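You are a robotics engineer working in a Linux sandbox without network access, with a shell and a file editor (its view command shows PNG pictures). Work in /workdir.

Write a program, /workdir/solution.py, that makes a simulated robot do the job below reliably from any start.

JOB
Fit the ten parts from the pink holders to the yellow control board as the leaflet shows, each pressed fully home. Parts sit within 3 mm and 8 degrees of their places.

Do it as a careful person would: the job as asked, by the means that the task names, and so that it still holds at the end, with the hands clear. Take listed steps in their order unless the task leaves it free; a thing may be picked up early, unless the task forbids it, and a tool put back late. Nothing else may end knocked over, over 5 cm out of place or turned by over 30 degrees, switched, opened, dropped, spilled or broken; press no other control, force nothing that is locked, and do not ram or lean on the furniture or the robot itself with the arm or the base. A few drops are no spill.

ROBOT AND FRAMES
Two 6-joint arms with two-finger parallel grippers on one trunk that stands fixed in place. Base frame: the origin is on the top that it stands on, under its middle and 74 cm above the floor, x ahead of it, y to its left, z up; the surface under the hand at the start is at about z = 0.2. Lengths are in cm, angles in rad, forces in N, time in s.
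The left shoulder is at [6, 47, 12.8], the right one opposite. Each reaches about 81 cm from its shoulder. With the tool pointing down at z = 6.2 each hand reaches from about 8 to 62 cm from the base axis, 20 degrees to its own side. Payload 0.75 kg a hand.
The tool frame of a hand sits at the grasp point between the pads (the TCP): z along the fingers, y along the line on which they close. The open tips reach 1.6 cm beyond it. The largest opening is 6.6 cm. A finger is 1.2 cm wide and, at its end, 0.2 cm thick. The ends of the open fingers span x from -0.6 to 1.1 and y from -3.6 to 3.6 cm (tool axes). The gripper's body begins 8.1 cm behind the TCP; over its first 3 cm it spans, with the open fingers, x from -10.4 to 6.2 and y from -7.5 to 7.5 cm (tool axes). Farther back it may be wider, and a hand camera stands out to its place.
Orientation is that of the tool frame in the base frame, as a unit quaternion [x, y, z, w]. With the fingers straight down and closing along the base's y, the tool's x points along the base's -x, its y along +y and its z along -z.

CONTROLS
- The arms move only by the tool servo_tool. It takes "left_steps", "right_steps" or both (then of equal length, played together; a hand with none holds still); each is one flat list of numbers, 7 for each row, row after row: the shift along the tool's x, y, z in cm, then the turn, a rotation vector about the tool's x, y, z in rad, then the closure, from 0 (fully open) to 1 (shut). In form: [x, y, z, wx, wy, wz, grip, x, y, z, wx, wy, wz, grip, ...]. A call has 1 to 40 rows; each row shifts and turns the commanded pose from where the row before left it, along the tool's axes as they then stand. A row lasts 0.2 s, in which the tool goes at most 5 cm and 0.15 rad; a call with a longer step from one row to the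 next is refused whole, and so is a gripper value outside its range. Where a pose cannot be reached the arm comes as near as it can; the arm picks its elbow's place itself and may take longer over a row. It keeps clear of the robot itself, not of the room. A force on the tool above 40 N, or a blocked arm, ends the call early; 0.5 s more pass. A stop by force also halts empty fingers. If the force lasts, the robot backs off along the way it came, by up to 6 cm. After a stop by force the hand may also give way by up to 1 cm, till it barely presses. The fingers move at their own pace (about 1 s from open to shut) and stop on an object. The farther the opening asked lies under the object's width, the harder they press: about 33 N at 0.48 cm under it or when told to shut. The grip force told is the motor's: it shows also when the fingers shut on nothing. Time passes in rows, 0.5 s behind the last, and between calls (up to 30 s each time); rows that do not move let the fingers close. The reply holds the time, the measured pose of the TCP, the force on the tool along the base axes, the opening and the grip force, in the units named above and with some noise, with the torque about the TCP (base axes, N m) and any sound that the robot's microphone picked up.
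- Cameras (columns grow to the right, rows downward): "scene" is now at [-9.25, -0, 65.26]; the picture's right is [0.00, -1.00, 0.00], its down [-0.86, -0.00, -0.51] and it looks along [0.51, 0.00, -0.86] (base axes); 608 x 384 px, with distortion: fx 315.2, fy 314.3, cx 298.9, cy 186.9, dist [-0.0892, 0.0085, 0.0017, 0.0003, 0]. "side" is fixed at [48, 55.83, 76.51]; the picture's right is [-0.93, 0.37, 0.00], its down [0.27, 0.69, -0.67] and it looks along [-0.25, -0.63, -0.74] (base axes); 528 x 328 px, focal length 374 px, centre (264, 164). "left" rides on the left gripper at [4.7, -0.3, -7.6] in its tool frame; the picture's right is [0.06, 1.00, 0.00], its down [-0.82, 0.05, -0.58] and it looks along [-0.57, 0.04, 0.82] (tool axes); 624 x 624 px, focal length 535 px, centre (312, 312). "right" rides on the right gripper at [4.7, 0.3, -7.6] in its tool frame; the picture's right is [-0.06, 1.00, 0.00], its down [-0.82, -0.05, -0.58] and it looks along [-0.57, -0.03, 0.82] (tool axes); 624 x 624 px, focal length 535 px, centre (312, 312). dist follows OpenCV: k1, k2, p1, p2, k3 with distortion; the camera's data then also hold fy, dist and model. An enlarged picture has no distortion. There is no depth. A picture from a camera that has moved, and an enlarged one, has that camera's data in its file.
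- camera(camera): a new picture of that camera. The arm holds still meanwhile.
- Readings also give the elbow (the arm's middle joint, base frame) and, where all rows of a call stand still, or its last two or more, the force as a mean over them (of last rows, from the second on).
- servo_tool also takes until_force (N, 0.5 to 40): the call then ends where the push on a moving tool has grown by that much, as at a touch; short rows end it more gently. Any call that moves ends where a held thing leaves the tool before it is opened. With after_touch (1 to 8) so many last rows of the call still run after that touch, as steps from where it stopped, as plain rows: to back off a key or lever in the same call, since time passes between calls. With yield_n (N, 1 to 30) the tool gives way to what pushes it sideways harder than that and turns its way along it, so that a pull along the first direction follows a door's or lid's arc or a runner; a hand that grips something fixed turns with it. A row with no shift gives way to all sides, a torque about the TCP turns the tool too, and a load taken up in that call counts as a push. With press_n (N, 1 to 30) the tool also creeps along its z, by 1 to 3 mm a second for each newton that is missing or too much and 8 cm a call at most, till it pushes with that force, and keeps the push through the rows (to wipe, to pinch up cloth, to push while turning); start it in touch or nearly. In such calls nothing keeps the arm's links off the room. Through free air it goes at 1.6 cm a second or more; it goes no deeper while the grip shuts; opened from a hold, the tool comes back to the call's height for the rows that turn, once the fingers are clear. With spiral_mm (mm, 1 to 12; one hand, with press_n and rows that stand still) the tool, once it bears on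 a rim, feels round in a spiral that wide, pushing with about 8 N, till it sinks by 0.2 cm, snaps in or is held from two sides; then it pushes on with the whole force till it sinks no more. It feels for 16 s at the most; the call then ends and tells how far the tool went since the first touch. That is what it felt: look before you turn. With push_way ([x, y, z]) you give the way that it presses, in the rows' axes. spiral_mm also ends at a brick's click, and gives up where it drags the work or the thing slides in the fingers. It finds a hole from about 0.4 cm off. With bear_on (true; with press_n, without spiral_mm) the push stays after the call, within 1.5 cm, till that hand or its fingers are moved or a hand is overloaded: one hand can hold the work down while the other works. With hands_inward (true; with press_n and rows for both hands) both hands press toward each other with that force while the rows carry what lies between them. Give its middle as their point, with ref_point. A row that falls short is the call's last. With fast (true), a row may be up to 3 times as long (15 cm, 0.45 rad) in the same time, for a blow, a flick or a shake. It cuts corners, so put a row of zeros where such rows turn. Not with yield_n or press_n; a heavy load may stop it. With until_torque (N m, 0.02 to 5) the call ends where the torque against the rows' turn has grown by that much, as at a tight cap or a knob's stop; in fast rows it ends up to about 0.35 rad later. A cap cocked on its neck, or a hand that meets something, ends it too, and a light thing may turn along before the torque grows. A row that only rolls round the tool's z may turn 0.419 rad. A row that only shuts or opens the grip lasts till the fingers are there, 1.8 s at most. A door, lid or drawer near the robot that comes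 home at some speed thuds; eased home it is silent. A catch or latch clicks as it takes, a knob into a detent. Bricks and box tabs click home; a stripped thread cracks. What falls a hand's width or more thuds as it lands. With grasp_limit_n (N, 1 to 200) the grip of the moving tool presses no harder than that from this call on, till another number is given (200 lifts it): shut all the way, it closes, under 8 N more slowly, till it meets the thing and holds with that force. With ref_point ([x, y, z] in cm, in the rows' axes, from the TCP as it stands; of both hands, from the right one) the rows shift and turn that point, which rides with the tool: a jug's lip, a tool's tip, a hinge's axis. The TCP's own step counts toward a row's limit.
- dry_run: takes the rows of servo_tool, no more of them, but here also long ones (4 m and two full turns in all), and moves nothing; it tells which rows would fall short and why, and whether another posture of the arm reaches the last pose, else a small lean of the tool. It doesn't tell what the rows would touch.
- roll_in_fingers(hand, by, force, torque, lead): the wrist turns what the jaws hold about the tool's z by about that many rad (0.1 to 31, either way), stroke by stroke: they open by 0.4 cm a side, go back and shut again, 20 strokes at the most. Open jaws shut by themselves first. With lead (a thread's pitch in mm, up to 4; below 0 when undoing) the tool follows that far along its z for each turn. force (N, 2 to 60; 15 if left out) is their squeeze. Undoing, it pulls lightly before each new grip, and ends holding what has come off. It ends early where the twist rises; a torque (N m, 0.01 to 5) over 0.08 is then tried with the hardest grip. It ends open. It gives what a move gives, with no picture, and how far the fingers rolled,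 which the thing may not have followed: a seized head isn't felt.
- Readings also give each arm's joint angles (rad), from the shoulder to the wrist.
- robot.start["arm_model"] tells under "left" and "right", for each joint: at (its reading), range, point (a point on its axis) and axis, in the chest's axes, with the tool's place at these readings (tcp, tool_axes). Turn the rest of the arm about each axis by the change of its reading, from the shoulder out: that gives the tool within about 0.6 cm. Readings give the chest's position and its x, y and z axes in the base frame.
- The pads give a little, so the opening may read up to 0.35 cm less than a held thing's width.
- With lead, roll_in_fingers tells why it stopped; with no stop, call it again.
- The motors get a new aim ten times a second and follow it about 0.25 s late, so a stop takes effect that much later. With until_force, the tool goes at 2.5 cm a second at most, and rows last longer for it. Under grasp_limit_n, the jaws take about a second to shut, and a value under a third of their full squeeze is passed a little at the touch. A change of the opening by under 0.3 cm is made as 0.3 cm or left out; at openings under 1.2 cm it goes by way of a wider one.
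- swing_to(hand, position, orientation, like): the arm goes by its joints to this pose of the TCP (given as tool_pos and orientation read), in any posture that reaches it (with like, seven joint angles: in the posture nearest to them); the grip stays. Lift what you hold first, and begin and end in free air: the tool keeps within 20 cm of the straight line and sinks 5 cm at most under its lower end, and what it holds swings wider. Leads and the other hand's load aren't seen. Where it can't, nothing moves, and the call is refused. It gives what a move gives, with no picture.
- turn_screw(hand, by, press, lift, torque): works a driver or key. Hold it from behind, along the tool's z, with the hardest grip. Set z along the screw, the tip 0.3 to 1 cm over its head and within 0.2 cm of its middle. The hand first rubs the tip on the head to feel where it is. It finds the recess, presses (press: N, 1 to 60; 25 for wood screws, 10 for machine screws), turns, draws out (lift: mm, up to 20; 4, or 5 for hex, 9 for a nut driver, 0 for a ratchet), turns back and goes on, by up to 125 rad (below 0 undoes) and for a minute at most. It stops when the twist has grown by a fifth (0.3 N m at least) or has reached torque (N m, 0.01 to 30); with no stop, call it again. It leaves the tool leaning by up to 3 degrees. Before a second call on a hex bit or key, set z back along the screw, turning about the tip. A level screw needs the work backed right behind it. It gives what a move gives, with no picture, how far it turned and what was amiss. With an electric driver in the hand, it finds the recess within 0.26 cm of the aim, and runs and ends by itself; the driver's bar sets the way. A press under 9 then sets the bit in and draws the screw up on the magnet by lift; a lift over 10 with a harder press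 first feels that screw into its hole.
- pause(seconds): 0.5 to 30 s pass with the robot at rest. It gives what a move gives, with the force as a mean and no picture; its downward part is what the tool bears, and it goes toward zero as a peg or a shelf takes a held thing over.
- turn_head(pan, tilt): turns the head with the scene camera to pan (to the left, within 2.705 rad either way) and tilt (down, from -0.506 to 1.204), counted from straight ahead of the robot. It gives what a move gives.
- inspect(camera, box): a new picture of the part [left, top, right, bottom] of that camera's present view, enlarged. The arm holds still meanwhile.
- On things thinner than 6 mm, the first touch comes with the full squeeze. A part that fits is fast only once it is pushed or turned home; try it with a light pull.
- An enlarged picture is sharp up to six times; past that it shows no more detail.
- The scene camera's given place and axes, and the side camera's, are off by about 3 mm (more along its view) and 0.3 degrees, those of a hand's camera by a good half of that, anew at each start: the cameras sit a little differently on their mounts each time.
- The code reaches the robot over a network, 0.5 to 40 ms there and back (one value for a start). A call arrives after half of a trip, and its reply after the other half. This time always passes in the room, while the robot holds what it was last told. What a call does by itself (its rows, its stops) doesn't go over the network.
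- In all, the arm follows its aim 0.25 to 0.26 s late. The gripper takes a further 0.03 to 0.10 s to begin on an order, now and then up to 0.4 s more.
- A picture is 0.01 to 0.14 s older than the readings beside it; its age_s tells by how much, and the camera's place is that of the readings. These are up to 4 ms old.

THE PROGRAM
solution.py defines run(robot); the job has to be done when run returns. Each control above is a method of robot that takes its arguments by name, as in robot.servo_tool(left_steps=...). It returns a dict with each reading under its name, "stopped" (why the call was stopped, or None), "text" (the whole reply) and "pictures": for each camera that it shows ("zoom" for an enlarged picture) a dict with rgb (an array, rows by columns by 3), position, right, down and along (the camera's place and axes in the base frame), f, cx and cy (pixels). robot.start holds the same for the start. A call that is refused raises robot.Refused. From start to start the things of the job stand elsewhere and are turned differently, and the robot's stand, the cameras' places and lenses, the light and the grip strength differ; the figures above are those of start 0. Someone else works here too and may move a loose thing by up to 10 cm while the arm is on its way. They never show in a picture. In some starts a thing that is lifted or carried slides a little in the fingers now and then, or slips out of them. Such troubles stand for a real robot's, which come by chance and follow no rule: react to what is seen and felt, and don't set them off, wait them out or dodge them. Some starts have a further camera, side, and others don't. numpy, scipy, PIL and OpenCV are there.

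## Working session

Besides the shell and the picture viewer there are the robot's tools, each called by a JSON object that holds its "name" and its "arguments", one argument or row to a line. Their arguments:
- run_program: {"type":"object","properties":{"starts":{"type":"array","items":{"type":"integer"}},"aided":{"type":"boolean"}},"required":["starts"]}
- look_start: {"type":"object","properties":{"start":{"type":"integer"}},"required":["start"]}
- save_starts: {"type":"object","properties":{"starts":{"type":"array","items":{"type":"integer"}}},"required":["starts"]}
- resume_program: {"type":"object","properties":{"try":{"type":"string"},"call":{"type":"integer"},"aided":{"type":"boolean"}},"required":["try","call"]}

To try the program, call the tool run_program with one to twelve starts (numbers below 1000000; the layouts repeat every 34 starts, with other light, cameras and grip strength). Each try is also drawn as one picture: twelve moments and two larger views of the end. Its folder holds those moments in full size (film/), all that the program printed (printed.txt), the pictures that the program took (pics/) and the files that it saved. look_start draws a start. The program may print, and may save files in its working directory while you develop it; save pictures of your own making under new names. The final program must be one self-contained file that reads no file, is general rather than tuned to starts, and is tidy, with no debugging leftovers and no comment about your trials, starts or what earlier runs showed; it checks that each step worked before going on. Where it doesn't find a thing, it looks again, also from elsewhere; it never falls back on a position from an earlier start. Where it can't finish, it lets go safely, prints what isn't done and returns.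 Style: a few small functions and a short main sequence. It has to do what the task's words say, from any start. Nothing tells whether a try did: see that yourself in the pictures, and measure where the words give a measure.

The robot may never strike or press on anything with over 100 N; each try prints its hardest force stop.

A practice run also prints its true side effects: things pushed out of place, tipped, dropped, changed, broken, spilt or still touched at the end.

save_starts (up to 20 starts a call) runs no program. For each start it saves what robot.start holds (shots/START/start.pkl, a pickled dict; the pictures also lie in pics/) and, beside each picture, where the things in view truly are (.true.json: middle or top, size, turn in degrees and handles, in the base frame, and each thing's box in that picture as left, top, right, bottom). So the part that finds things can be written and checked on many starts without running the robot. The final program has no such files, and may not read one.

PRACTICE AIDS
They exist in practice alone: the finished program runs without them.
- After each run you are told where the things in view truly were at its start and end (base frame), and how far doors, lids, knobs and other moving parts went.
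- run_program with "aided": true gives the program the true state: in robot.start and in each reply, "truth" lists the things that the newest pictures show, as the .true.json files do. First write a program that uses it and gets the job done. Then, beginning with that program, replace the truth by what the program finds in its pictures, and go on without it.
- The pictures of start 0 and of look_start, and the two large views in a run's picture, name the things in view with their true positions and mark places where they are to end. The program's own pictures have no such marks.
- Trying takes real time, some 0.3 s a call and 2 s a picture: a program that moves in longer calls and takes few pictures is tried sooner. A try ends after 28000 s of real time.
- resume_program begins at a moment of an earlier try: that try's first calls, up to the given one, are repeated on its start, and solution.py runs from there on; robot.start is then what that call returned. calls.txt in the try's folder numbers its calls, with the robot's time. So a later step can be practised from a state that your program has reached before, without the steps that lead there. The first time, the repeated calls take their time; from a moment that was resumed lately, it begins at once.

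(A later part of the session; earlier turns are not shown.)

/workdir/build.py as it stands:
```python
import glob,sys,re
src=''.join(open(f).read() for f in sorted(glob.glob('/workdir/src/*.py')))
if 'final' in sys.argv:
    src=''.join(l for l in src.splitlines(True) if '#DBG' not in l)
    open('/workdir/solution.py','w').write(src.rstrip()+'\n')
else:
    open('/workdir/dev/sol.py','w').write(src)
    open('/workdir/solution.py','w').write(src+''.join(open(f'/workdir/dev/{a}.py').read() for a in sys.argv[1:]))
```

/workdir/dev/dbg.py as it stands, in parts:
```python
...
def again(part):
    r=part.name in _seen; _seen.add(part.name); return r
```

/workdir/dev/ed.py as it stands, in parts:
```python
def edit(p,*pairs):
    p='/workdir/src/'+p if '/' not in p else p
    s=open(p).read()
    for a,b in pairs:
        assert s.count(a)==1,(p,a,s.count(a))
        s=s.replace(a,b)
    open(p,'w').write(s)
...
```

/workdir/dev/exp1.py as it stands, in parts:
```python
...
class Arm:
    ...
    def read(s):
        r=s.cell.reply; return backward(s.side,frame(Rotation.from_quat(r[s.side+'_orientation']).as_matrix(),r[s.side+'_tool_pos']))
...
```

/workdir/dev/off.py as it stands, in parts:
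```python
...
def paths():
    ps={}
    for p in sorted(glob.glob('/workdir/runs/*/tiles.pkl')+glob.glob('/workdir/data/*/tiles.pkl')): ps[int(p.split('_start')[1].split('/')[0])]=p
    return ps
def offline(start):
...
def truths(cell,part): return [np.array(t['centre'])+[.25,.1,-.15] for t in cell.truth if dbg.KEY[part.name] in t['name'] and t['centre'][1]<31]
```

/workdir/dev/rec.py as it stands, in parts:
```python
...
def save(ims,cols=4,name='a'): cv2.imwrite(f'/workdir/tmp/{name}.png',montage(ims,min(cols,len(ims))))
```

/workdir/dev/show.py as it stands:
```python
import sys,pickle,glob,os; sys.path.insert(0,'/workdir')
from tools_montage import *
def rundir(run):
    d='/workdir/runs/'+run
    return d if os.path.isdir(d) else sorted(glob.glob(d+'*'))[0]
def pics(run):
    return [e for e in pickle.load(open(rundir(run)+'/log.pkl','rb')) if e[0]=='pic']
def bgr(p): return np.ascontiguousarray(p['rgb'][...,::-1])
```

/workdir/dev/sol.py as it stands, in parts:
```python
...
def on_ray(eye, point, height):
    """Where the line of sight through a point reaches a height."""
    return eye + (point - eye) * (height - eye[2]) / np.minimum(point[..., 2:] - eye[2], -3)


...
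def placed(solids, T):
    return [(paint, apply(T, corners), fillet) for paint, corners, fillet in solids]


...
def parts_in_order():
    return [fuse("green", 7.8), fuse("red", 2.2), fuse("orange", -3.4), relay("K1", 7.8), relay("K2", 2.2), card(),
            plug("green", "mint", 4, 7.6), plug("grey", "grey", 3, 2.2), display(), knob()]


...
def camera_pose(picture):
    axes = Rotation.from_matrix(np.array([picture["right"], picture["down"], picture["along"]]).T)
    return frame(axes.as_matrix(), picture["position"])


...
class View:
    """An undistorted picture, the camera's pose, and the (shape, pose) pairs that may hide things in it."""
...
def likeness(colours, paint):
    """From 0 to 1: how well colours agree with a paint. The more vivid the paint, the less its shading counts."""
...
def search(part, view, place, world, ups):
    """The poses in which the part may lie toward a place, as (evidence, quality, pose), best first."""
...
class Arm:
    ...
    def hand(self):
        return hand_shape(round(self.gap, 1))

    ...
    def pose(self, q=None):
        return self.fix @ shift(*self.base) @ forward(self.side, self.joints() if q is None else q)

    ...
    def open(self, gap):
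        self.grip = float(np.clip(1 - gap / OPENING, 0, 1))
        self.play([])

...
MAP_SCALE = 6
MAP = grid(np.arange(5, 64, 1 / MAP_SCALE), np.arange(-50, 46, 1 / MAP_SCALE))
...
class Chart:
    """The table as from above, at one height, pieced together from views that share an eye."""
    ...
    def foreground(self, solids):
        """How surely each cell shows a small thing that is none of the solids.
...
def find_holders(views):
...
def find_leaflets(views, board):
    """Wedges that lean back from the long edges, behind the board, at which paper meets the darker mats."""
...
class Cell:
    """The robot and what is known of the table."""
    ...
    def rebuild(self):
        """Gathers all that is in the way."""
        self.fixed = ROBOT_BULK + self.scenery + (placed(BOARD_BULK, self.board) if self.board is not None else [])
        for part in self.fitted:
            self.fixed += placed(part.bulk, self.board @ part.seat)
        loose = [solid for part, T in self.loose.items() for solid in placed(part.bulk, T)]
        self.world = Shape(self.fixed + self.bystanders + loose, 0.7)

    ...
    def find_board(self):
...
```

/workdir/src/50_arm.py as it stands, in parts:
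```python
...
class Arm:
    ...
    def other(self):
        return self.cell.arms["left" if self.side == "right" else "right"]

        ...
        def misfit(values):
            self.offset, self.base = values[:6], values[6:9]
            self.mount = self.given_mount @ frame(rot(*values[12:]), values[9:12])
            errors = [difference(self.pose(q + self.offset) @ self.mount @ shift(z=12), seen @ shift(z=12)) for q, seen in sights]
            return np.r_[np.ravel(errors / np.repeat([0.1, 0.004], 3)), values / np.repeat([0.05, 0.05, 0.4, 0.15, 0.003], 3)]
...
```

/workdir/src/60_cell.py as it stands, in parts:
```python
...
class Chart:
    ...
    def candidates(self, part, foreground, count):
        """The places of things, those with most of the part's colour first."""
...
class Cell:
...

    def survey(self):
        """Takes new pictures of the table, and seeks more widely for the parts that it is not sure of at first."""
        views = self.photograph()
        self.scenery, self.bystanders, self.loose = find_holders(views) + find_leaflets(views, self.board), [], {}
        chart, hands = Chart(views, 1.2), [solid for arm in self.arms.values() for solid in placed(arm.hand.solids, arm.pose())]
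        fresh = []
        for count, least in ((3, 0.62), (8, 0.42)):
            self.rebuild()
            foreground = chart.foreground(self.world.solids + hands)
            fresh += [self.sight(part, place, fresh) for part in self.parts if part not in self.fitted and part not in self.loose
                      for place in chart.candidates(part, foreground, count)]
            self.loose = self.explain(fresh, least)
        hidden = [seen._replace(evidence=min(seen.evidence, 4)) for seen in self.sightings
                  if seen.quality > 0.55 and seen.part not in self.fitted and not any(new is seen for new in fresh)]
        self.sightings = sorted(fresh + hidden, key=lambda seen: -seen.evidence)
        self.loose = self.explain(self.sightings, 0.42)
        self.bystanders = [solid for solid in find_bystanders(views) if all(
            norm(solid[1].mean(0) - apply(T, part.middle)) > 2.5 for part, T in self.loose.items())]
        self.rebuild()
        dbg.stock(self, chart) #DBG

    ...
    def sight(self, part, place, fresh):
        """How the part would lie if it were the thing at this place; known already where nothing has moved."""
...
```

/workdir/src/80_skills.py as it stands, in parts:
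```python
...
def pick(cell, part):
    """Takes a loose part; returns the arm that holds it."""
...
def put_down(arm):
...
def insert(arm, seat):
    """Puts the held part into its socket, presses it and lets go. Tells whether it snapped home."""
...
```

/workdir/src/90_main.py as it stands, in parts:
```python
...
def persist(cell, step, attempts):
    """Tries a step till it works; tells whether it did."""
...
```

```bash
cd /workdir && grep -n "#DBG" src/*.py | cut -c1-170
```

```text
src/10_geometry.py:1:import sys,os; sys.path.insert(0,"/workdir/dev"); os.environ["OMP_NUM_THREADS"]=os.environ["OPENBLAS_NUM_THREADS"]="1" #DBG
src/10_geometry.py:19:import dbg #DBG
src/50_arm.py:66:            dbg.moved(self) #DBG
src/50_arm.py:115:            dbg.say("push", force, self.cell.reply[self.side + "_contact_force"], apply(self.pose(), point), self.snapped) #DBG
src/50_arm.py:120:            dbg.say("push", force, self.cell.reply[self.side + "_contact_force"], apply(self.pose(), point)) #DBG
src/50_arm.py:162:            dbg.say("OFF", (self.joints() - path[-1]) * 1e3) #DBG
src/50_arm.py:179:            dbg.moved(self) #DBG
src/50_arm.py:190:        dbg.shot(view, view.picture, reply, self) #DBG
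src/50_arm.py:205:        dbg.state['share'] = share; old = view #DBG
src/50_arm.py:209:        dbg.shot(view, view.picture, dict(truth=old.truth), self) #DBG
src/50_arm.py:240:            dbg.draw("calibrate", view, [(BOARD, T)], share, difference(T, board)) #DBG
src/50_arm.py:258:        dbg.say("adjust", self.offset * 1e3, self.base, difference(self.mount, self.given_mount)[:3], np.abs(residue[:-15]).reshape(-1, 6).max(0)) #DBG
src/60_cell.py:70:        dbg.say("holder", T[:3, 3], np.degrees(rotvec(T)[2]), size) #DBG
src/60_cell.py:90:        dbg.say("leaflet", best, x + slope * middle, middle, np.degrees(slope)) #DBG
src/60_cell.py:138:        dbg.shot(view, picture, reply, None) #DBG
src/60_cell.py:158:        dbg.draw("board", view, [(BOARD, T)], share, self.gain, T[:3, 3]) #DBG
src/60_cell.py:184:        dbg.stock(self, chart) #DBG
src/60_cell.py:204:        dbg.draw("sighting " + part.name, view, [(part.shape, seen.pose)], seen.evidence, seen.quality, place, dbg.error(view, part, seen.pose)) #DBG
src/70_plans.py:152:    dbg.say("plans", [(arm.side, round(float(grasp.cost), 1)) for arm, grasp in plans]) #DBG
src/80_skills.py:19:        dbg.draw("track " + part.name, view, [(part.shape, T)], self.quality, self.votes[1:] - self.votes[0], dbg.error(view, part, T)) #DBG
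src/80_skills.py:40:            dbg.draw("scout " + part.name, view, [(part.shape, T)], evidence, share, place, dbg.error(view, part, T)) #DBG
src/80_skills.py:77:    dbg.say("hue", part.name, np.degrees(seen)) #DBG
src/80_skills.py:89:    dbg.draw("examine " + part.name, first, [(part.shape, found[0][2])], found[0][1], np.array([f[0] for f in found[:5]]), dbg.error(first, part, foun
src/80_skills.py:97:        dbg.say("verdict", np.array(shares), np.array(evidences)) #DBG
src/80_skills.py:125:    dbg.say("grasp", difference(arm.pose(), anchor() @ pose @ grasp.tool)) #DBG
src/80_skills.py:129:    dbg.say("gap", arm.gap, grasp.width) #DBG
src/80_skills.py:152:            dbg.say("SLID", patch.evidence(best), patch.evidence(T), difference(inv(view.tool) @ best, track.pose)) #DBG
src/80_skills.py:155:    dbg.say("held", track.pose[:3, 3], arm.gap) #DBG
src/80_skills.py:178:    dbg.plan(cell, part, track.pose) #DBG
src/80_skills.py:181:    dbg.say("pick", arm.side, grasp.cost, grasp.width, grasp.opening, grasp.tool[:3, 2], grasp.tool[:3, 3]) #DBG
src/80_skills.py:204:    dbg.say("PUT DOWN", arm.held.part.name, goal[:3, 3], goal[:3, 2], (goal @ arm.held.pose)[2, :3]) #DBG
src/80_skills.py:220:        dbg.say("meeting", meeting.cost, meeting.grasp.width, meeting.grasp.tool[:3, 2], meeting.grasp.tool[:3, 3], meeting.pose[:3, 3]) #DBG
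src/80_skills.py:277:        for view in views * (best[1] is not None): dbg.draw("two " + self.part.name, view, [(shape, best[1])], quality(shape, best[1], view), dbg.err
src/80_skills.py:281:        dbg.say("MEASURE", best[0], pitch, dbg.state['share'], difference(inv(tool) @ best[1], track.pose), "off", apply(best[1], self.part.tip) - se
src/80_skills.py:293:        dbg.say("seat", dbg.state['share'], "off", error) #DBG
src/80_skills.py:309:        dbg.say("DIVE", aside[:2], attempt, error, depth, self.arm.cell.reply[self.arm.side + "_contact_force"]) #DBG
src/80_skills.py:323:                dbg.say("DIVE2", depth) #DBG
src/80_skills.py:335:    dbg.checkpoint(arm.cell, f"hover{arm.cell.parts.index(track.part)}_{dbg.state['calls']}") #DBG
src/80_skills.py:350:    for view, patch in zip(views, patches): dbg.draw("STANDING " + part.name, view, [(part.shape, T)], difference(T, seat)[2], quality(part.shape, T,
src/90_main.py:5:    dbg.checkpoint(cell, f"part{cell.parts.index(part)}_{dbg.state['calls']}") #DBG
src/90_main.py:35:                dbg.say("SETBACK while clearing", trouble) #DBG
src/90_main.py:40:    attempts = min(attempts, 6) #DBG
src/90_main.py:47:            dbg.trouble(trouble) #DBG
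src/90_main.py:54:    cell, resumed = dbg.begin(globals(), robot) #DBG
src/90_main.py:56:    set_up = set_up * (not resumed) #DBG
src/90_main.py:59:            if dbg.again(part): continue #DBG
```

```bash
cd /workdir && python3 - <<'E'
import glob,re
from PIL import Image, ImageDraw
fs=sorted(glob.glob('runs/037_start83/pics/*.png'))
names=[f.split('/')[-1] for f in fs]
# picture numbers vs. calls: list the tail
calls=[l.split() for l in open('runs/037_start83/calls.txt')]
pc=[c for c in calls if c[3] in('camera','inspect')]
print(len(pc),len(fs),names[:8])
fs=[f for f in fs if not f.split('/')[-1].startswith('000')]
print(len(fs))
m={int(c[0]):f for c,f in zip(pc[::-1],fs[::-1])}
want=[716,722,724,733,735,742,743,746,748,760,762,769,770,771,772,773,774,777,779,783]
M=Image.new('RGB',(5*360,4*360))
for i,n in enumerate(want):
    im=Image.open(m[n]).convert('RGB'); im.thumbnail((360,360)); ImageDraw.Draw(im).text((4,4),f"{n} {m[n][-14:]}",fill=(255,0,0)); M.paste(im,((i%5)*360,(i//5)*360))
M.save('tmp/a.png')
E
```

```text
380 384 ['000_left.png', '000_right.png', '000_scene.png', '000_side.png', '002_scene.png', '008_zoom.png', '009_zoom.png', '010_zoom.png']
380
```

View /workdir/tmp/a.png

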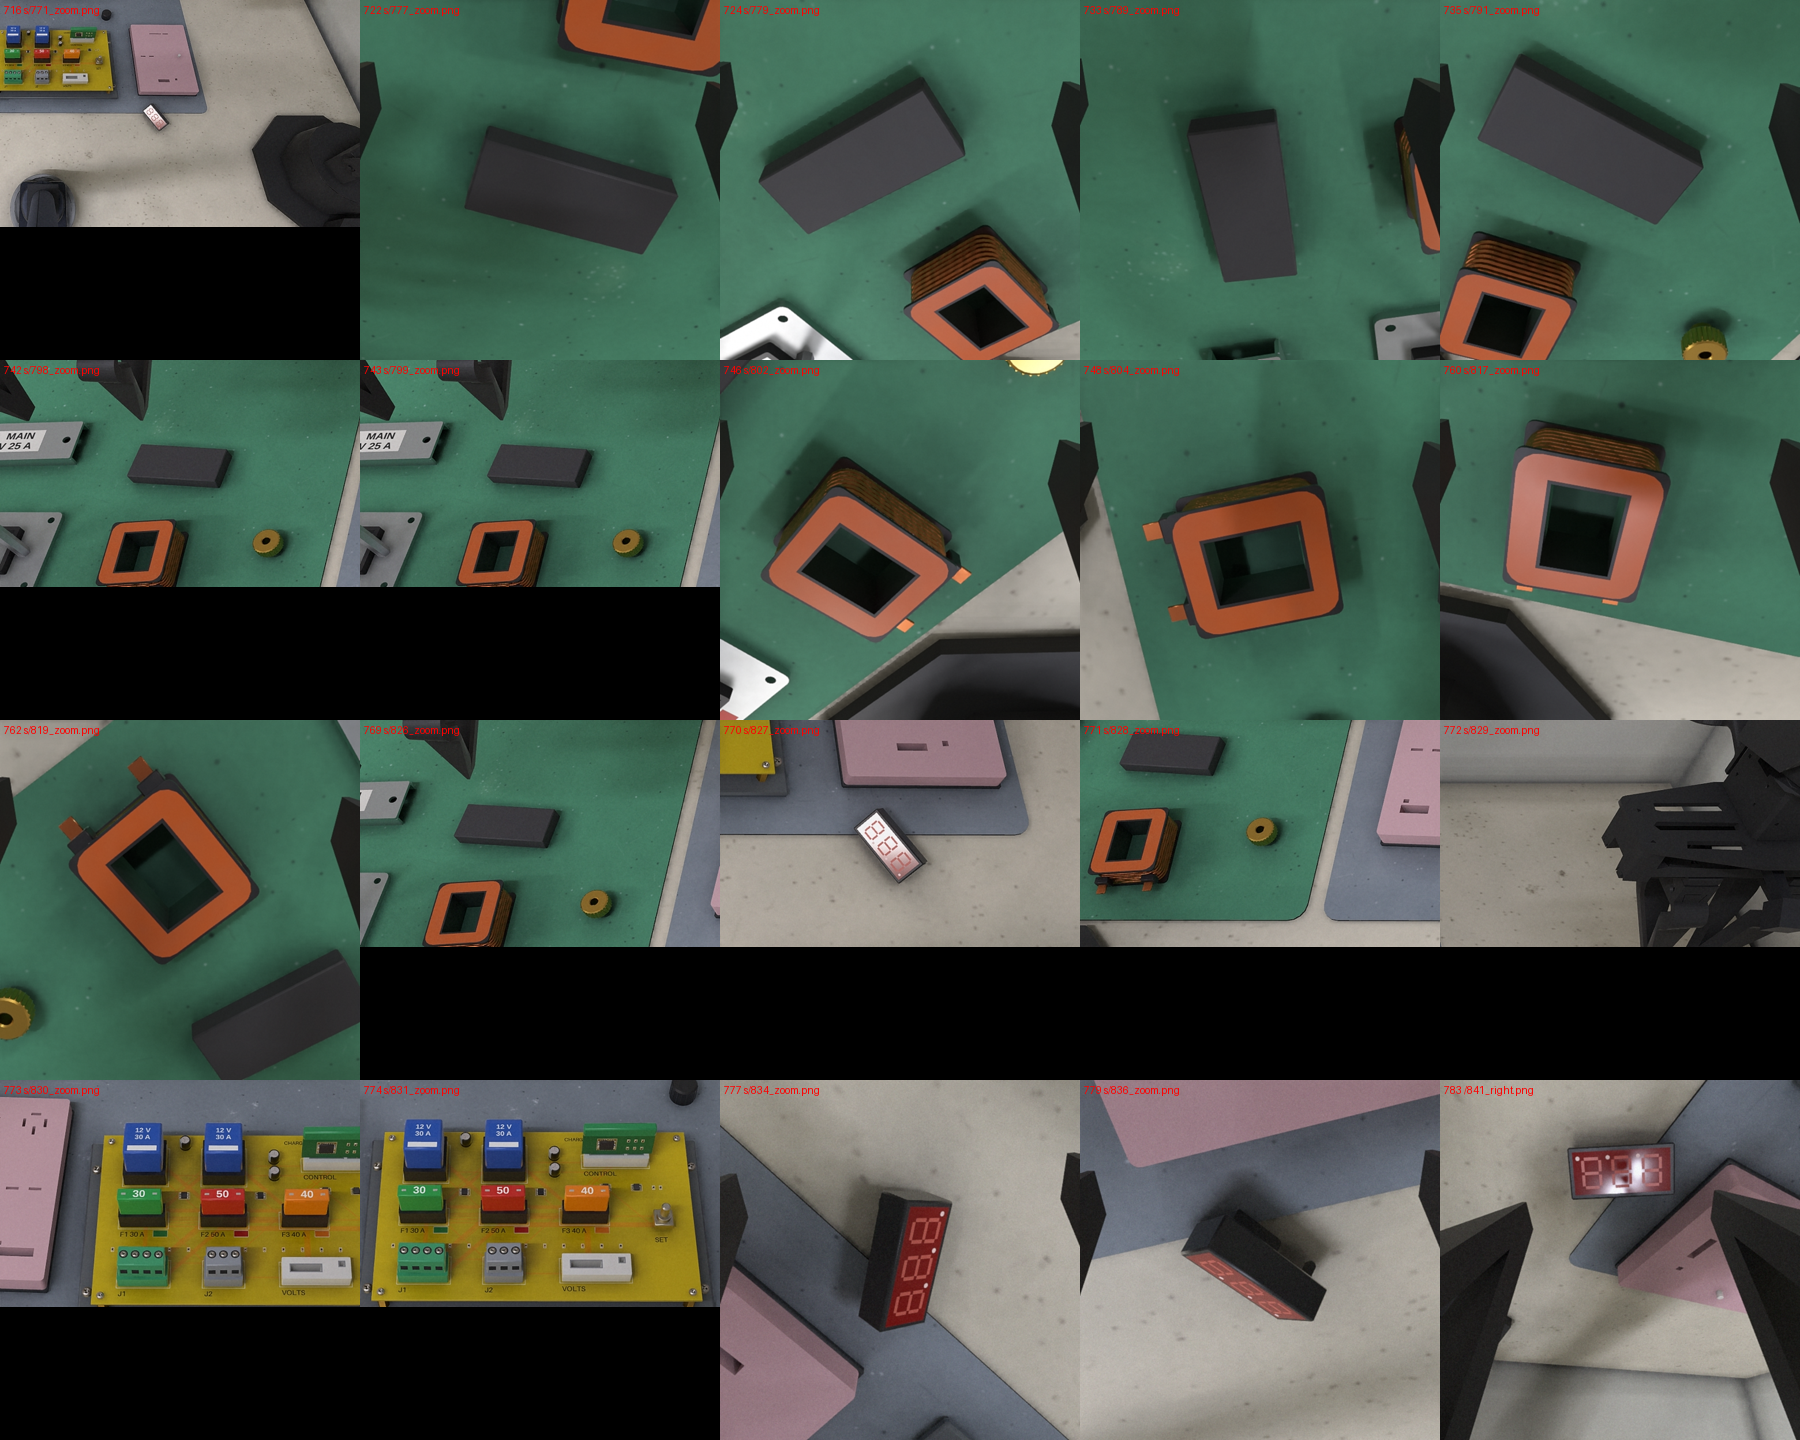

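```bash
cd /workdir && cat dev/off.py | head -50; cat dev/t_cand.py | head -30; ls data | head -40 | tr '\n' ' '; cat runs/037_start83/pics/008_zoom.json | head -c 600
```

```text
"""offline cell from tiles.pkl"""
import sys,time,glob,pickle; sys.path.insert(0,'/workdir/dev')
import dbg; dbg.SAVE=False; dbg.ON=False
from show import montage
from sol import *
import sol
def unpack(p): return dict(p,rgb=cv2.imdecode(p['jpg'],1))
def paths():
    ps={}
    for p in sorted(glob.glob('/workdir/runs/*/tiles.pkl')+glob.glob('/workdir/data/*/tiles.pkl')): ps[int(p.split('_start')[1].split('/')[0])]=p
    return ps
def offline(start):
    log=pickle.load(open(paths()[start],'rb'))
    class R: start=log['start']
    cell=Cell(R,parts_in_order()); cell.reply=log['reply']
    cell.board,cell.correction,cell.gain,cell.overview=log['board'],log['correction'],log['gain'],log['overview']
    def mk(p):
        p=unpack(p); v=View(p,cell.correction@camera_pose(p),cell.gain); v.picture=p; v.rgb=p['rgb']; v.truth=log['truth']; v.arm=None; v.id=0; return v
    tiles=[mk(p) for p in log['tiles']]; fine=[mk(p) for p in log['fine']]
    cell.photograph=lambda: tiles
    def view(target,zoom):
        import copy
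        v=copy.copy(max(fine+tiles,key=lambda v:min(np.min(np.minimum(v.pixels(target),v.size-v.pixels(target)))/v.scale(target),3.5)+v.f/1000))
        v.blockers=[]; return v
    cell.view=view; cell.truth=log['truth']; cell.tiles=tiles; cell.rebuild()
    return cell
def truths(cell,part): return [np.array(t['centre'])+[.25,.1,-.15] for t in cell.truth if dbg.KEY[part.name] in t['name'] and t['centre'][1]<31]
from off import *
dbg.say=lambda *a:None
for s in ([int(a) for a in sys.argv[1:]] or paths()):
    cell=offline(s); views=cell.tiles
    cell.scenery=find_holders(views)+find_leaflets(views,cell.board); cell.rebuild()
    chart=Chart(views,1.2); hands=[solid for arm in cell.arms.values() for solid in placed(arm.hand.solids,arm.pose())]
    out=[]; fg=chart.foreground(cell.fixed+hands); n=[]
    for part in cell.parts[:4]+cell.parts[5:]:
        c=chart.candidates(part,fg,30); n.append(len(c))
        for t in truths(cell,part):
            d=[norm((on_ray(chart.eye,t,1.2)-p)[:2]) for p in c]; k=np.argmin(d)
            if k>1 or d[k]>1.4: out.append(f"{part.name[:9]}:#{k} d{d[k]:.1f}")
    print(s,max(n),'; '.join(out))
d_start46 d_start47 d_start48 d_start49 d_start50 d_start51 d_start52 d_start53 d_start54 d_start55 d_start56 d_start57 d_start58 d_start59 d_start60 d_start61 d_start62 d_start63 d_start64 d_start65 d_start66 d_start67 d_start85 d_start88 {"position": [-9.03, 0.0, 65.48], "right": [0.0003, -1.0, 0.0], "down": [-0.8411, -0.0002, -0.5409], "along": [0.5409, 0.0001, -0.8411], "f": 622.2, "cx": 73.5, "cy": 72.9, "age_s": 0.036}
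```

```bash
cd /workdir && python3 build.py && cat > dev/t_glare.py <<'E'
from off import *
import json
from PIL import Image
dbg.say=lambda *a,**k:None; dbg.draw=dbg.shot=lambda *a,**k:None
def load(f):
    d=json.load(open(f[:-4]+'.json')); d['rgb']=np.array(Image.open(f).convert('RGB')); return d
def cell_of(run):
    fs=[f for f in sorted(glob.glob(f'/workdir/runs/{run}/pics/*.png')) if not f.split('/')[-1].startswith('000')]
    it=iter(fs); log=pickle.load(open(paths()[68],'rb'))
    class R:
        start=log['start']
        def turn_head(**k): return log['reply']
        def camera(**k): return dict(pictures=dict(scene=load(next(it))))
        def inspect(**k): return dict(pictures=dict(zoom=load(next(it))))
    cell=Cell(R,parts_in_order())
    for a in cell.arms.values(): a.park=lambda:None
    cell.survey=lambda:None
    cell.find_board()
    tiles=[View(p,cell.correction@camera_pose(p),cell.gain) for p in [load(next(it)) for _ in range(4)]]
    return cell,tiles
def cands(chart,part,foreground,count,glares,base):
    paints = part.shape.paint[:2 if part.name == "display" else 1]
    like = np.max([likeness(chart.image, np.minimum(paint + glare*(np.ptp(paint) > 90), 255)) for paint in paints for glare in glares], axis=0)
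    score = cv2.GaussianBlur(foreground * (like + base), (0, 0), 0.9 * MAP_SCALE)
    peaks = (score == cv2.dilate(score, np.ones((3 * MAP_SCALE + 1,) * 2))) & (score > 0.02)
    o=np.argsort(-score[peaks])[:count]
    return MAP[peaks][o],score[peaks][o]
if __name__=='__main__':
    cell,views=cell_of('037_start83')
    cell.scenery=find_holders(views)+find_leaflets(views,cell.board); cell.rebuild()
    chart=Chart(views,1.2); hands=[solid for arm in cell.arms.values() for solid in placed(arm.hand.solids,arm.pose())]
    fg=chart.foreground(cell.fixed+hands)
    cv2.imwrite('tmp/a.png',np.hstack([chart.image[...,::-1],np.dstack([fg*255]*3)]).clip(0,255).astype('u1'))
    for glares,base in (((0,75),.1),((0,75,150),.1),((0,75,150,220),.1),((0,75),.25)):
        p,s=cands(chart,cell.parts[8],fg,12,glares,base)
        print(glares,base,' '.join(f'({a:.0f},{b:.0f}):{c:.2f}' for (a,b),c in zip(p,s)))
E
python3 dev/t_glare.py
```

```text
(0, 75) 0.1 (41,-21):0.89 (24,41):0.76 (39,-14):0.76 (40,26):0.66 (30,40):0.51 (35,-24):0.49 (30,37):0.48 (16,-22):0.44 (37,-6):0.39 (39,3):0.36 (24,31):0.32 (38,9):0.31
(0, 75, 150) 0.1 (41,-21):0.94 (39,-14):0.77 (24,41):0.77 (16,-21):0.75 (39,26):0.67 (35,-24):0.62 (30,40):0.51 (30,37):0.48 (38,-5):0.44 (38,3):0.40 (19,19):0.38 (17,-7):0.36
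(0, 75, 150, 220) 0.1 (41,-21):0.95 (17,-21):0.87 (39,-14):0.78 (24,41):0.77 (39,26):0.67 (35,-24):0.62 (30,40):0.51 (19,20):0.49 (30,37):0.48 (38,-5):0.47 (38,3):0.44 (16,-3):0.44
(0, 75) 0.25 (41,-21):1.03 (24,41):0.91 (39,-14):0.88 (40,26):0.79 (35,-24):0.62 (30,40):0.59 (30,37):0.57 (17,-21):0.57 (37,-6):0.52 (39,3):0.49 (24,31):0.44 (38,9):0.44
```

View /workdir/tmp/a.png

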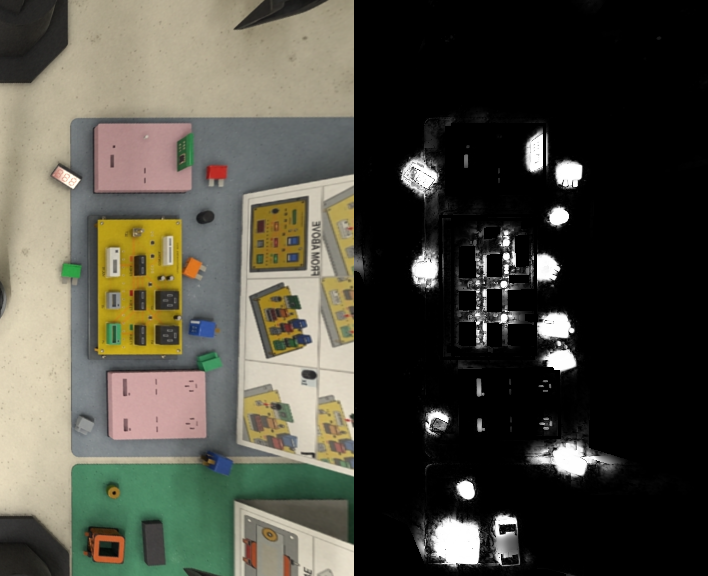

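```bash
cd /workdir && cat > dev/t_glare2.py <<'E'
from t_glare import *
cell,views=cell_of('037_start83')
cell.scenery=find_holders(views)+find_leaflets(views,cell.board); cell.rebuild()
for n,place in (('798',(30,40)),('798',(30,37)),('828',(24,41)),('827',(16,-21.5))):
    p=load(f'/workdir/runs/037_start83/pics/{n}_zoom.png'); v=View(p,cell.correction@camera_pose(p),cell.gain); v.blockers=[(cell.world,np.eye(4))]
    f=search(cell.parts[8],v,np.array([*place,1.2]),cell.world,cell.parts[8].rests)[0]
    print(n,place,round(f[0],1),round(f[1],2))
for n in ('777','779','789','791','802','804','817','819','834','836'):
    pass
import collections
res=collections.defaultdict(list)
for s in paths():
    cell=offline(s); views=cell.tiles
    cell.scenery=find_holders(views)+find_leaflets(views,cell.board); cell.rebuild()
    chart=Chart(views,1.2); hands=[solid for arm in cell.arms.values() for solid in placed(arm.hand.solids,arm.pose())]
    fg=chart.foreground(cell.fixed+hands)
    for part in cell.parts[:4]+cell.parts[5:]:
        for glares in ((0,75),(0,75,150),(0,75,150,220)):
            c,_=cands(chart,part,fg,30,glares,.1)
            for t in truths(cell,part):
                d=[norm(on_ray(chart.eye,t,1.2)[:2]-p) for p in c]
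                res[part.name,glares].append(int(np.argmin(d)) if min(d)<1.8 else 30)
for k,v in res.items(): print(k,np.bincount(np.minimum(v,8),minlength=9))
E
time python3 dev/t_glare2.py
```

```text
798 (30, 40) 10.4 0.45
798 (30, 37) 5.3 0.36
828 (24, 41) 5.9 0.6
827 (16, -21.5) 21.5 0.89
('green fuse', (0, 75)) [34 11  1  2  0  0  0  0  0]
('green fuse', (0, 75, 150)) [35  8  2  1  1  1  0  0  0]
('green fuse', (0, 75, 150, 220)) [34  8  3  0  2  1  0  0  0]
('red fuse', (0, 75)) [44  3  0  1  0  0  0  0  0]
('red fuse', (0, 75, 150)) [45  2  0  1  0  0  0  0  0]
('red fuse', (0, 75, 150, 220)) [45  2  0  0  1  0  0  0  0]
('orange fuse', (0, 75)) [46  2  0  0  0  0  0  0  0]
('orange fuse', (0, 75, 150)) [46  0  2  0  0  0  0  0  0]
('orange fuse', (0, 75, 150, 220)) [46  0  2  0  0  0  0  0  0]
('relay K1', (0, 75)) [48 48  0  0  0  0  0  0  0]
('relay K1', (0, 75, 150)) [48 48  0  0  0  0  0  0  0]
('relay K1', (0, 75, 150, 220)) [48 47  0  0  0  0  0  0  1]
('controller card', (0, 75)) [ 0  1 40  1  3  0  0  0  3]
('controller card', (0, 75, 150)) [ 0  1 40  1  3  0  0  0  3]
('controller card', (0, 75, 150, 220)) [ 0  1 40  1  3  0  0  0  3]
('green plug', (0, 75)) [45  3  0  0  0  0  0  0  0]
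('green plug', (0, 75, 150)) [45  3  0  0  0  0  0  0  0]
('green plug', (0, 75, 150, 220)) [45  3  0  0  0  0  0  0  0]
('grey plug', (0, 75)) [18  5  8  3  1  2  1  2  8]
('grey plug', (0, 75, 150)) [18  5  8  3  1  2  1  2  8]
('grey plug', (0, 75, 150, 220)) [18  5  8  3  1  2  1  2  8]
('display', (0, 75)) [37  4  3  3  0  1  0  0  0]
('display', (0, 75, 150)) [35  8  3  2  0  0  0  0  0]
('display', (0, 75, 150, 220)) [36  7  3  1  1  0  0  0  0]
('knob', (0, 75)) [14 23  8  1  2  0  0  0  0]
('knob', (0, 75, 150)) [14 23  8  1  2  0  0  0  0]
('knob', (0, 75, 150, 220)) [14 23  8  1  2  0  0  0  0]
real	3m18.093s
user	3m14.037s
sys	0m1.762s
```

```bash
cd /workdir && cat src/90_main.py | sed -n '1,16p;38,70p'; grep -n "parts_in_order" -r src dev/*.py | cut -c1-120; sed -n '/^def begin/,/^def /p' dev/dbg.py; grep -h -o "Setback: no way[a-z A-Z0-9]*\|no way to get at[a-z A-Z0-9]*" runs/*/printed.txt | sort | uniq -c; sed -n '188,191p;256,259p' src/50_arm.py | cut -c1-150; sed -n '136,140p;202,206p' src/60_cell.py | cut -c1-120; sed -n '291,295p;307,311p' src/80_skills.py | cut -c1-120
```

```text
# ---------------------------------------------------------------- the job

def fit_part(cell, part):
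    cell.survey()
    dbg.checkpoint(cell, f"part{cell.parts.index(part)}_{dbg.state['calls']}") #DBG
    if found_in_socket(cell, part):
        return
    arm = next((arm for arm in cell.arms.values() if arm.held and arm.held.part is part), None) or pick(cell, part)
    seat = plan_insertion(arm, part, inv(arm.held.pose), arm.held.width)[1]
    if seat is None:
        arm = hand_over(arm)
        seat = plan_insertion(arm, part, inv(arm.held.pose), arm.held.width)[1]
    if seat is None:
        raise Setback(f"the {part.name} has to be taken anew from the table")
    if not secure(arm, part, insert(arm, seat)):
        raise Setback(f"the {part.name} is not in its socket")
def persist(cell, step, attempts):
    """Tries a step till it works; tells whether it did."""
    attempts = min(attempts, 6) #DBG
    for cell.setbacks in range(attempts):
        try:
            step()
            return True
        except Exception as trouble:
            print("Setback:", trouble)
            dbg.trouble(trouble) #DBG
            clear_hands(cell)
    return False


def run(robot):
    cell = Cell(robot, parts_in_order())
    cell, resumed = dbg.begin(globals(), robot) #DBG
    set_up = [cell.find_board] + [arm.calibrate for arm in cell.arms.values()]
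    set_up = set_up * (not resumed) #DBG
    if all(persist(cell, step, 3) for step in set_up):
        for part in cell.parts * 2:
            if dbg.again(part): continue #DBG
            if part not in cell.fitted:
                persist(cell, functools.partial(fit_part, cell, part), 10)
    clear_hands(cell)
    missing = [part.name for part in cell.parts if part not in cell.fitted]
    print("Not done: " + ", ".join(missing) if missing else "All ten parts are fitted.")
src/30_models.py:120:def parts_in_order():
src/90_main.py:53:    cell = Cell(robot, parts_in_order())
dev/dbg.py:83:    parts=g['parts_in_order'](); by={p.name:p for p in parts}
dev/dbg.py:106:    return (restore(g,robot),True) if resumed else (g['Cell'](robot,g['parts_in_order']()),False)
dev/e_one.py:2:    cell = Cell(robot, parts_in_order())
dev/e_survey.py:2:    cell = Cell(robot, parts_in_order())
dev/off.py:15:    cell=Cell(R,parts_in_order()); cell.reply=log['reply']
dev/sol.py:354:def parts_in_order():
dev/sol.py:1777:    cell = Cell(robot, parts_in_order())
dev/t_exam.py:3:by={p.name:p for p in parts_in_order()}
dev/t_glare.py:15:    cell=Cell(R,parts_in_order())
dev/t_plan.py:8:    cell=Cell(R,parts_in_order()); cell.board=shift(bx,by,BOARD_HEIGHT)
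dev/t_q.py:3:parts={p.name:p for p in parts_in_order()}
dev/t_q2.py:3:parts={p.name:p for p in parts_in_order()}
dev/t_search.py:4:by={p.name:p for p in parts_in_order()}
def begin(g,robot):
    """returns (cell, resumed)"""
    resumed=robot.start.get('time_s',1)>0.5; robot=Proxy(robot)
    return (restore(g,robot),True) if resumed else (g['Cell'](robot,g['parts_in_order']()),False)

def trouble(e):
     18 Setback: no way to get at the controller card
      7 Setback: no way to get at the grey plug
      1 no way to get at the green fuse
      1 no way to get at the red fuse
            reply = robot.camera(camera=self.side)
        view = self.posed(next(iter(reply["pictures"].values())))
        dbg.shot(view, view.picture, reply, self) #DBG
        return view
            return np.r_[np.ravel(errors / np.repeat([0.1, 0.004], 3)), values / np.repeat([0.05, 0.05, 0.4, 0.15, 0.003], 3)]
        residue = misfit(least_squares(misfit, np.zeros(15), loss="soft_l1", f_scale=2, x_scale="jac").x)
        dbg.say("adjust", self.offset * 1e3, self.base, difference(self.mount, self.given_mount)[:3], np.abs(residue[:-15]).reshape(-1, 6).max(0)) #DB

        picture = reply["pictures"]["zoom"]
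        view = View(picture, self.correction @ camera_pose(picture), self.gain)
        dbg.shot(view, picture, reply, None) #DBG
        return view

        view.blockers = [(self.world, np.eye(4))]
        seen = Sighting(*search(part, view, place, self.world, part.rests)[0], part, place)
        dbg.draw("sighting " + part.name, view, [(part.shape, seen.pose)], seen.evidence, seen.quality, place, dbg.error
        return seen

        view = self.arm.board_view([(self.part.shape, self.arm.pose() @ self.track.pose)])
        error = apply(view.tool, self.tip) - self.mouth - aside - height * UP
        dbg.say("seat", dbg.state['share'], "off", error) #DBG
        return error

        self.arm.dive(error[2] + 0.4, 6, self.tip)
        depth = self.measure()
        dbg.say("DIVE", aside[:2], attempt, error, depth, self.arm.cell.reply[self.arm.side + "_contact_force"]) #DBG
        return depth
```

```bash
cd /workdir && grep -c "no way to get at" runs/*/printed.txt | grep -v ":0"; sed -n '/^def again/,/^def /p' dev/dbg.py | head; cat dev/ed.py
```

```text
runs/016_start1/printed.txt:2
runs/028_start0/printed.txt:25
def again(part):
    r=part.name in _seen; _seen.add(part.name); return r
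def edit(p,*pairs):
    p='/workdir/src/'+p if '/' not in p else p
    s=open(p).read()
    for a,b in pairs:
        assert s.count(a)==1,(p,a,s.count(a))
        s=s.replace(a,b)
    open(p,'w').write(s)
def swap(p,start,end,new):
    """replace from the line `start` up to (not including) `end`"""
    p='/workdir/src/'+p if '/' not in p else p; s=open(p).read()
    assert s.count(start)==1,(p,start,s.count(start))
    i=s.index(start); j=s.index(end,i+1) if end else len(s)
    open(p,'w').write(s[:i]+new+s[j:])
```

```bash
cd /workdir && cp -r src old/src_037 && python3 - <<'E'
import sys,re; sys.path.insert(0,'dev')
from ed import *
def fold(p,var):
    """`var = X / dbg... #DBG / return var`  ->  one dev-only line plus a plain `return X`"""
    f='/workdir/src/'+p; s=open(f).read()
    s,n=re.subn(r'^( +)'+var+r' = (.*)\n +(dbg\..*) #DBG\n +return '+var+r'\n', lambda m:f'{m[1]}{var} = {m[2]}; {m[3]}; return {var} #DBG\n{m[1]}return {m[2]}\n', s, flags=re.M)
    print(p,var,n); open(f,'w').write(s)
fold('50_arm.py','view'); fold('60_cell.py','view'); fold('60_cell.py','seen'); fold('80_skills.py','error'); fold('80_skills.py','depth')
edit('50_arm.py',('''        residue = misfit(least_squares(misfit, np.zeros(15), loss="soft_l1", f_scale=2, x_scale="jac").x)
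''','''        misfit(least_squares(misfit, np.zeros(15), loss="soft_l1", f_scale=2, x_scale="jac").x)
'''),(', np.abs(residue[:-15]).reshape(-1, 6).max(0))',')'))
edit('60_cell.py',('''    def survey(self):
        """Takes new pictures of the table, and seeks more widely for the parts that it is not sure of at first."""
''','''    def survey(self, wanted=None):
        """Takes new pictures of the table; seeks more widely for the wanted part and those that it is not sure of."""
'''),('''            fresh += [self.sight(part, place, fresh) for part in self.parts if part not in self.fitted and part not in self.loose
                      for place in chart.candidates(part, foreground, count)]
''','''            sought = [part for part in self.parts if part is wanted or part not in [*self.fitted, *self.loose]]
            fresh += [self.sight(part, place, fresh) for part in sought for place in chart.candidates(part, foreground, count)]
'''))
edit('90_main.py',('''def fit_part(cell, part):
    cell.survey()
''','''LEAFLET_STEPS = ("fuse", "relay", "card", "plug", "display", "knob")


def make_room(cell, part):
    """Carries the loose neighbour that lies closest to a part off to the free table."""
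    gaps = {other: norm((T - cell.loose[part])[:3, 3]) for other, T in cell.loose.items() if other is not part and not other.sunk}
    if min(gaps.values(), default=np.inf) < 7:
        put_down(pick(cell, min(gaps, key=gaps.get)))
        dbg.say("MADE ROOM for", part.name); print("made room for", part.name) #DBG
        cell.survey(part)


def fetch(cell, part):
    """The arm that holds the part, after picking it up if need be."""
    for arm in cell.arms.values():
        if arm.held and arm.held.part is part:
            return arm
    if cell.setbacks == 0 and part in cell.loose and os.path.exists("/workdir/dev/FORCE_ROOM"): make_room(cell, part) #DBG
    if cell.setbacks in (3, 6) and part in cell.loose:
        make_room(cell, part)
    return pick(cell, part)


def fit_part(cell, part):
    cell.survey(part)
'''),('''next((arm for arm in cell.arms.values() if arm.held and arm.held.part is part), None) or pick(cell, part)''','fetch(cell, part)'),
('''def run(robot):
''','''def fit_step(cell, kind):
    """Fits the parts of one of the leaflet's steps, coming back to any that resists; tells whether all are home."""
    parts = [part for part in cell.parts if kind in part.name]
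    for part in parts * 2:
        if part not in cell.fitted:
            persist(cell, functools.partial(fit_part, cell, part), 10)
    return all(part in cell.fitted for part in parts)


def run(robot):
'''),('''        for part in cell.parts * 2:
            if dbg.again(part): continue #DBG
            if part not in cell.fitted:
                persist(cell, functools.partial(fit_part, cell, part), 10)
''','''        for kind in LEAFLET_STEPS:
            if not fit_step(cell, kind):
                break
'''))
E
python3 build.py final && diff old/final_035.py solution.py; python3 -m pyflakes solution.py 2>/dev/null | head; python3 build.py; touch dev/FORCE_ROOM
```

```text
50_arm.py view 1
60_cell.py view 1
60_cell.py seen 1
80_skills.py error 1
80_skills.py depth 1
820,821c820
<         view = self.posed(next(iter(reply["pictures"].values())))
<         return view
---
>         return self.posed(next(iter(reply["pictures"].values())))
884c883
<         residue = misfit(least_squares(misfit, np.zeros(15), loss="soft_l1", f_scale=2, x_scale="jac").x)
---
>         misfit(least_squares(misfit, np.zeros(15), loss="soft_l1", f_scale=2, x_scale="jac").x)
1030,1031c1029
<         view = View(picture, self.correction @ camera_pose(picture), self.gain)
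<         return view
---
>         return View(picture, self.correction @ camera_pose(picture), self.gain)
1056,1057c1054,1055
<     def survey(self):
<         """Takes new pictures of the table, and seeks more widely for the parts that it is not sure of at first."""
---
>     def survey(self, wanted=None):
>         """Takes new pictures of the table; seeks more widely for the wanted part and those that it is not sure of."""
1065,1066c1063,1064
<             fresh += [self.sight(part, place, fresh) for part in self.parts if part not in self.fitted and part not in self.loose
<                       for place in chart.candidates(part, foreground, count)]
---
>             sought = [part for part in self.parts if part is wanted or part not in [*self.fitted, *self.loose]]
>             fresh += [self.sight(part, place, fresh) for part in sought for place in chart.candidates(part, foreground, count)]
1093,1094c1091
<         seen = Sighting(*search(part, view, place, self.world, part.rests)[0], part, place)
<         return seen
---
>         return Sighting(*search(part, view, place, self.world, part.rests)[0], part, place)
1571,1572c1568
<         error = apply(view.tool, self.tip) - self.mouth - aside - height * UP
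<         return error
---
>         return apply(view.tool, self.tip) - self.mouth - aside - height * UP
1586,1587c1582
<         depth = self.measure()
<         return depth
---
>         return self.measure()
1687a1683,1703
> LEAFLET_STEPS = ("fuse", "relay", "card", "plug", "display", "knob")
> 
> 
> def make_room(cell, part):
>     """Carries the loose neighbour that lies closest to a part off to the free table."""
>     gaps = {other: norm((T - cell.loose[part])[:3, 3]) for other, T in cell.loose.items() if other is not part and not other.sunk}
>     if min(gaps.values(), default=np.inf) < 7:
>         put_down(pick(cell, min(gaps, key=gaps.get)))
>         cell.survey(part)
> 
> 
> def fetch(cell, part):
>     """The arm that holds the part, after picking it up if need be."""
>     for arm in cell.arms.values():
>         if arm.held and arm.held.part is part:
>             return arm
>     if cell.setbacks in (3, 6) and part in cell.loose:
>         make_room(cell, part)
>     return pick(cell, part)
> 
> 
1689c1705
<     cell.survey()
---
>     cell.survey(part)
1692c1708
<     arm = next((arm for arm in cell.arms.values() if arm.held and arm.held.part is part), None) or pick(cell, part)
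---
>     arm = fetch(cell, part)
1732a1749,1757
> def fit_step(cell, kind):
>     """Fits the parts of one of the leaflet's steps, coming back to any that resists; tells whether all are home."""
>     parts = [part for part in cell.parts if kind in part.name]
>     for part in parts * 2:
>         if part not in cell.fitted:
>             persist(cell, functools.partial(fit_part, cell, part), 10)
>     return all(part in cell.fitted for part in parts)
> 
> 
1737,1739c1762,1764
<         for part in cell.parts * 2:
<             if part not in cell.fitted:
<                 persist(cell, functools.partial(fit_part, cell, part), 10)
---
>         for kind in LEAFLET_STEPS:
>             if not fit_step(cell, kind):
>                 break
```

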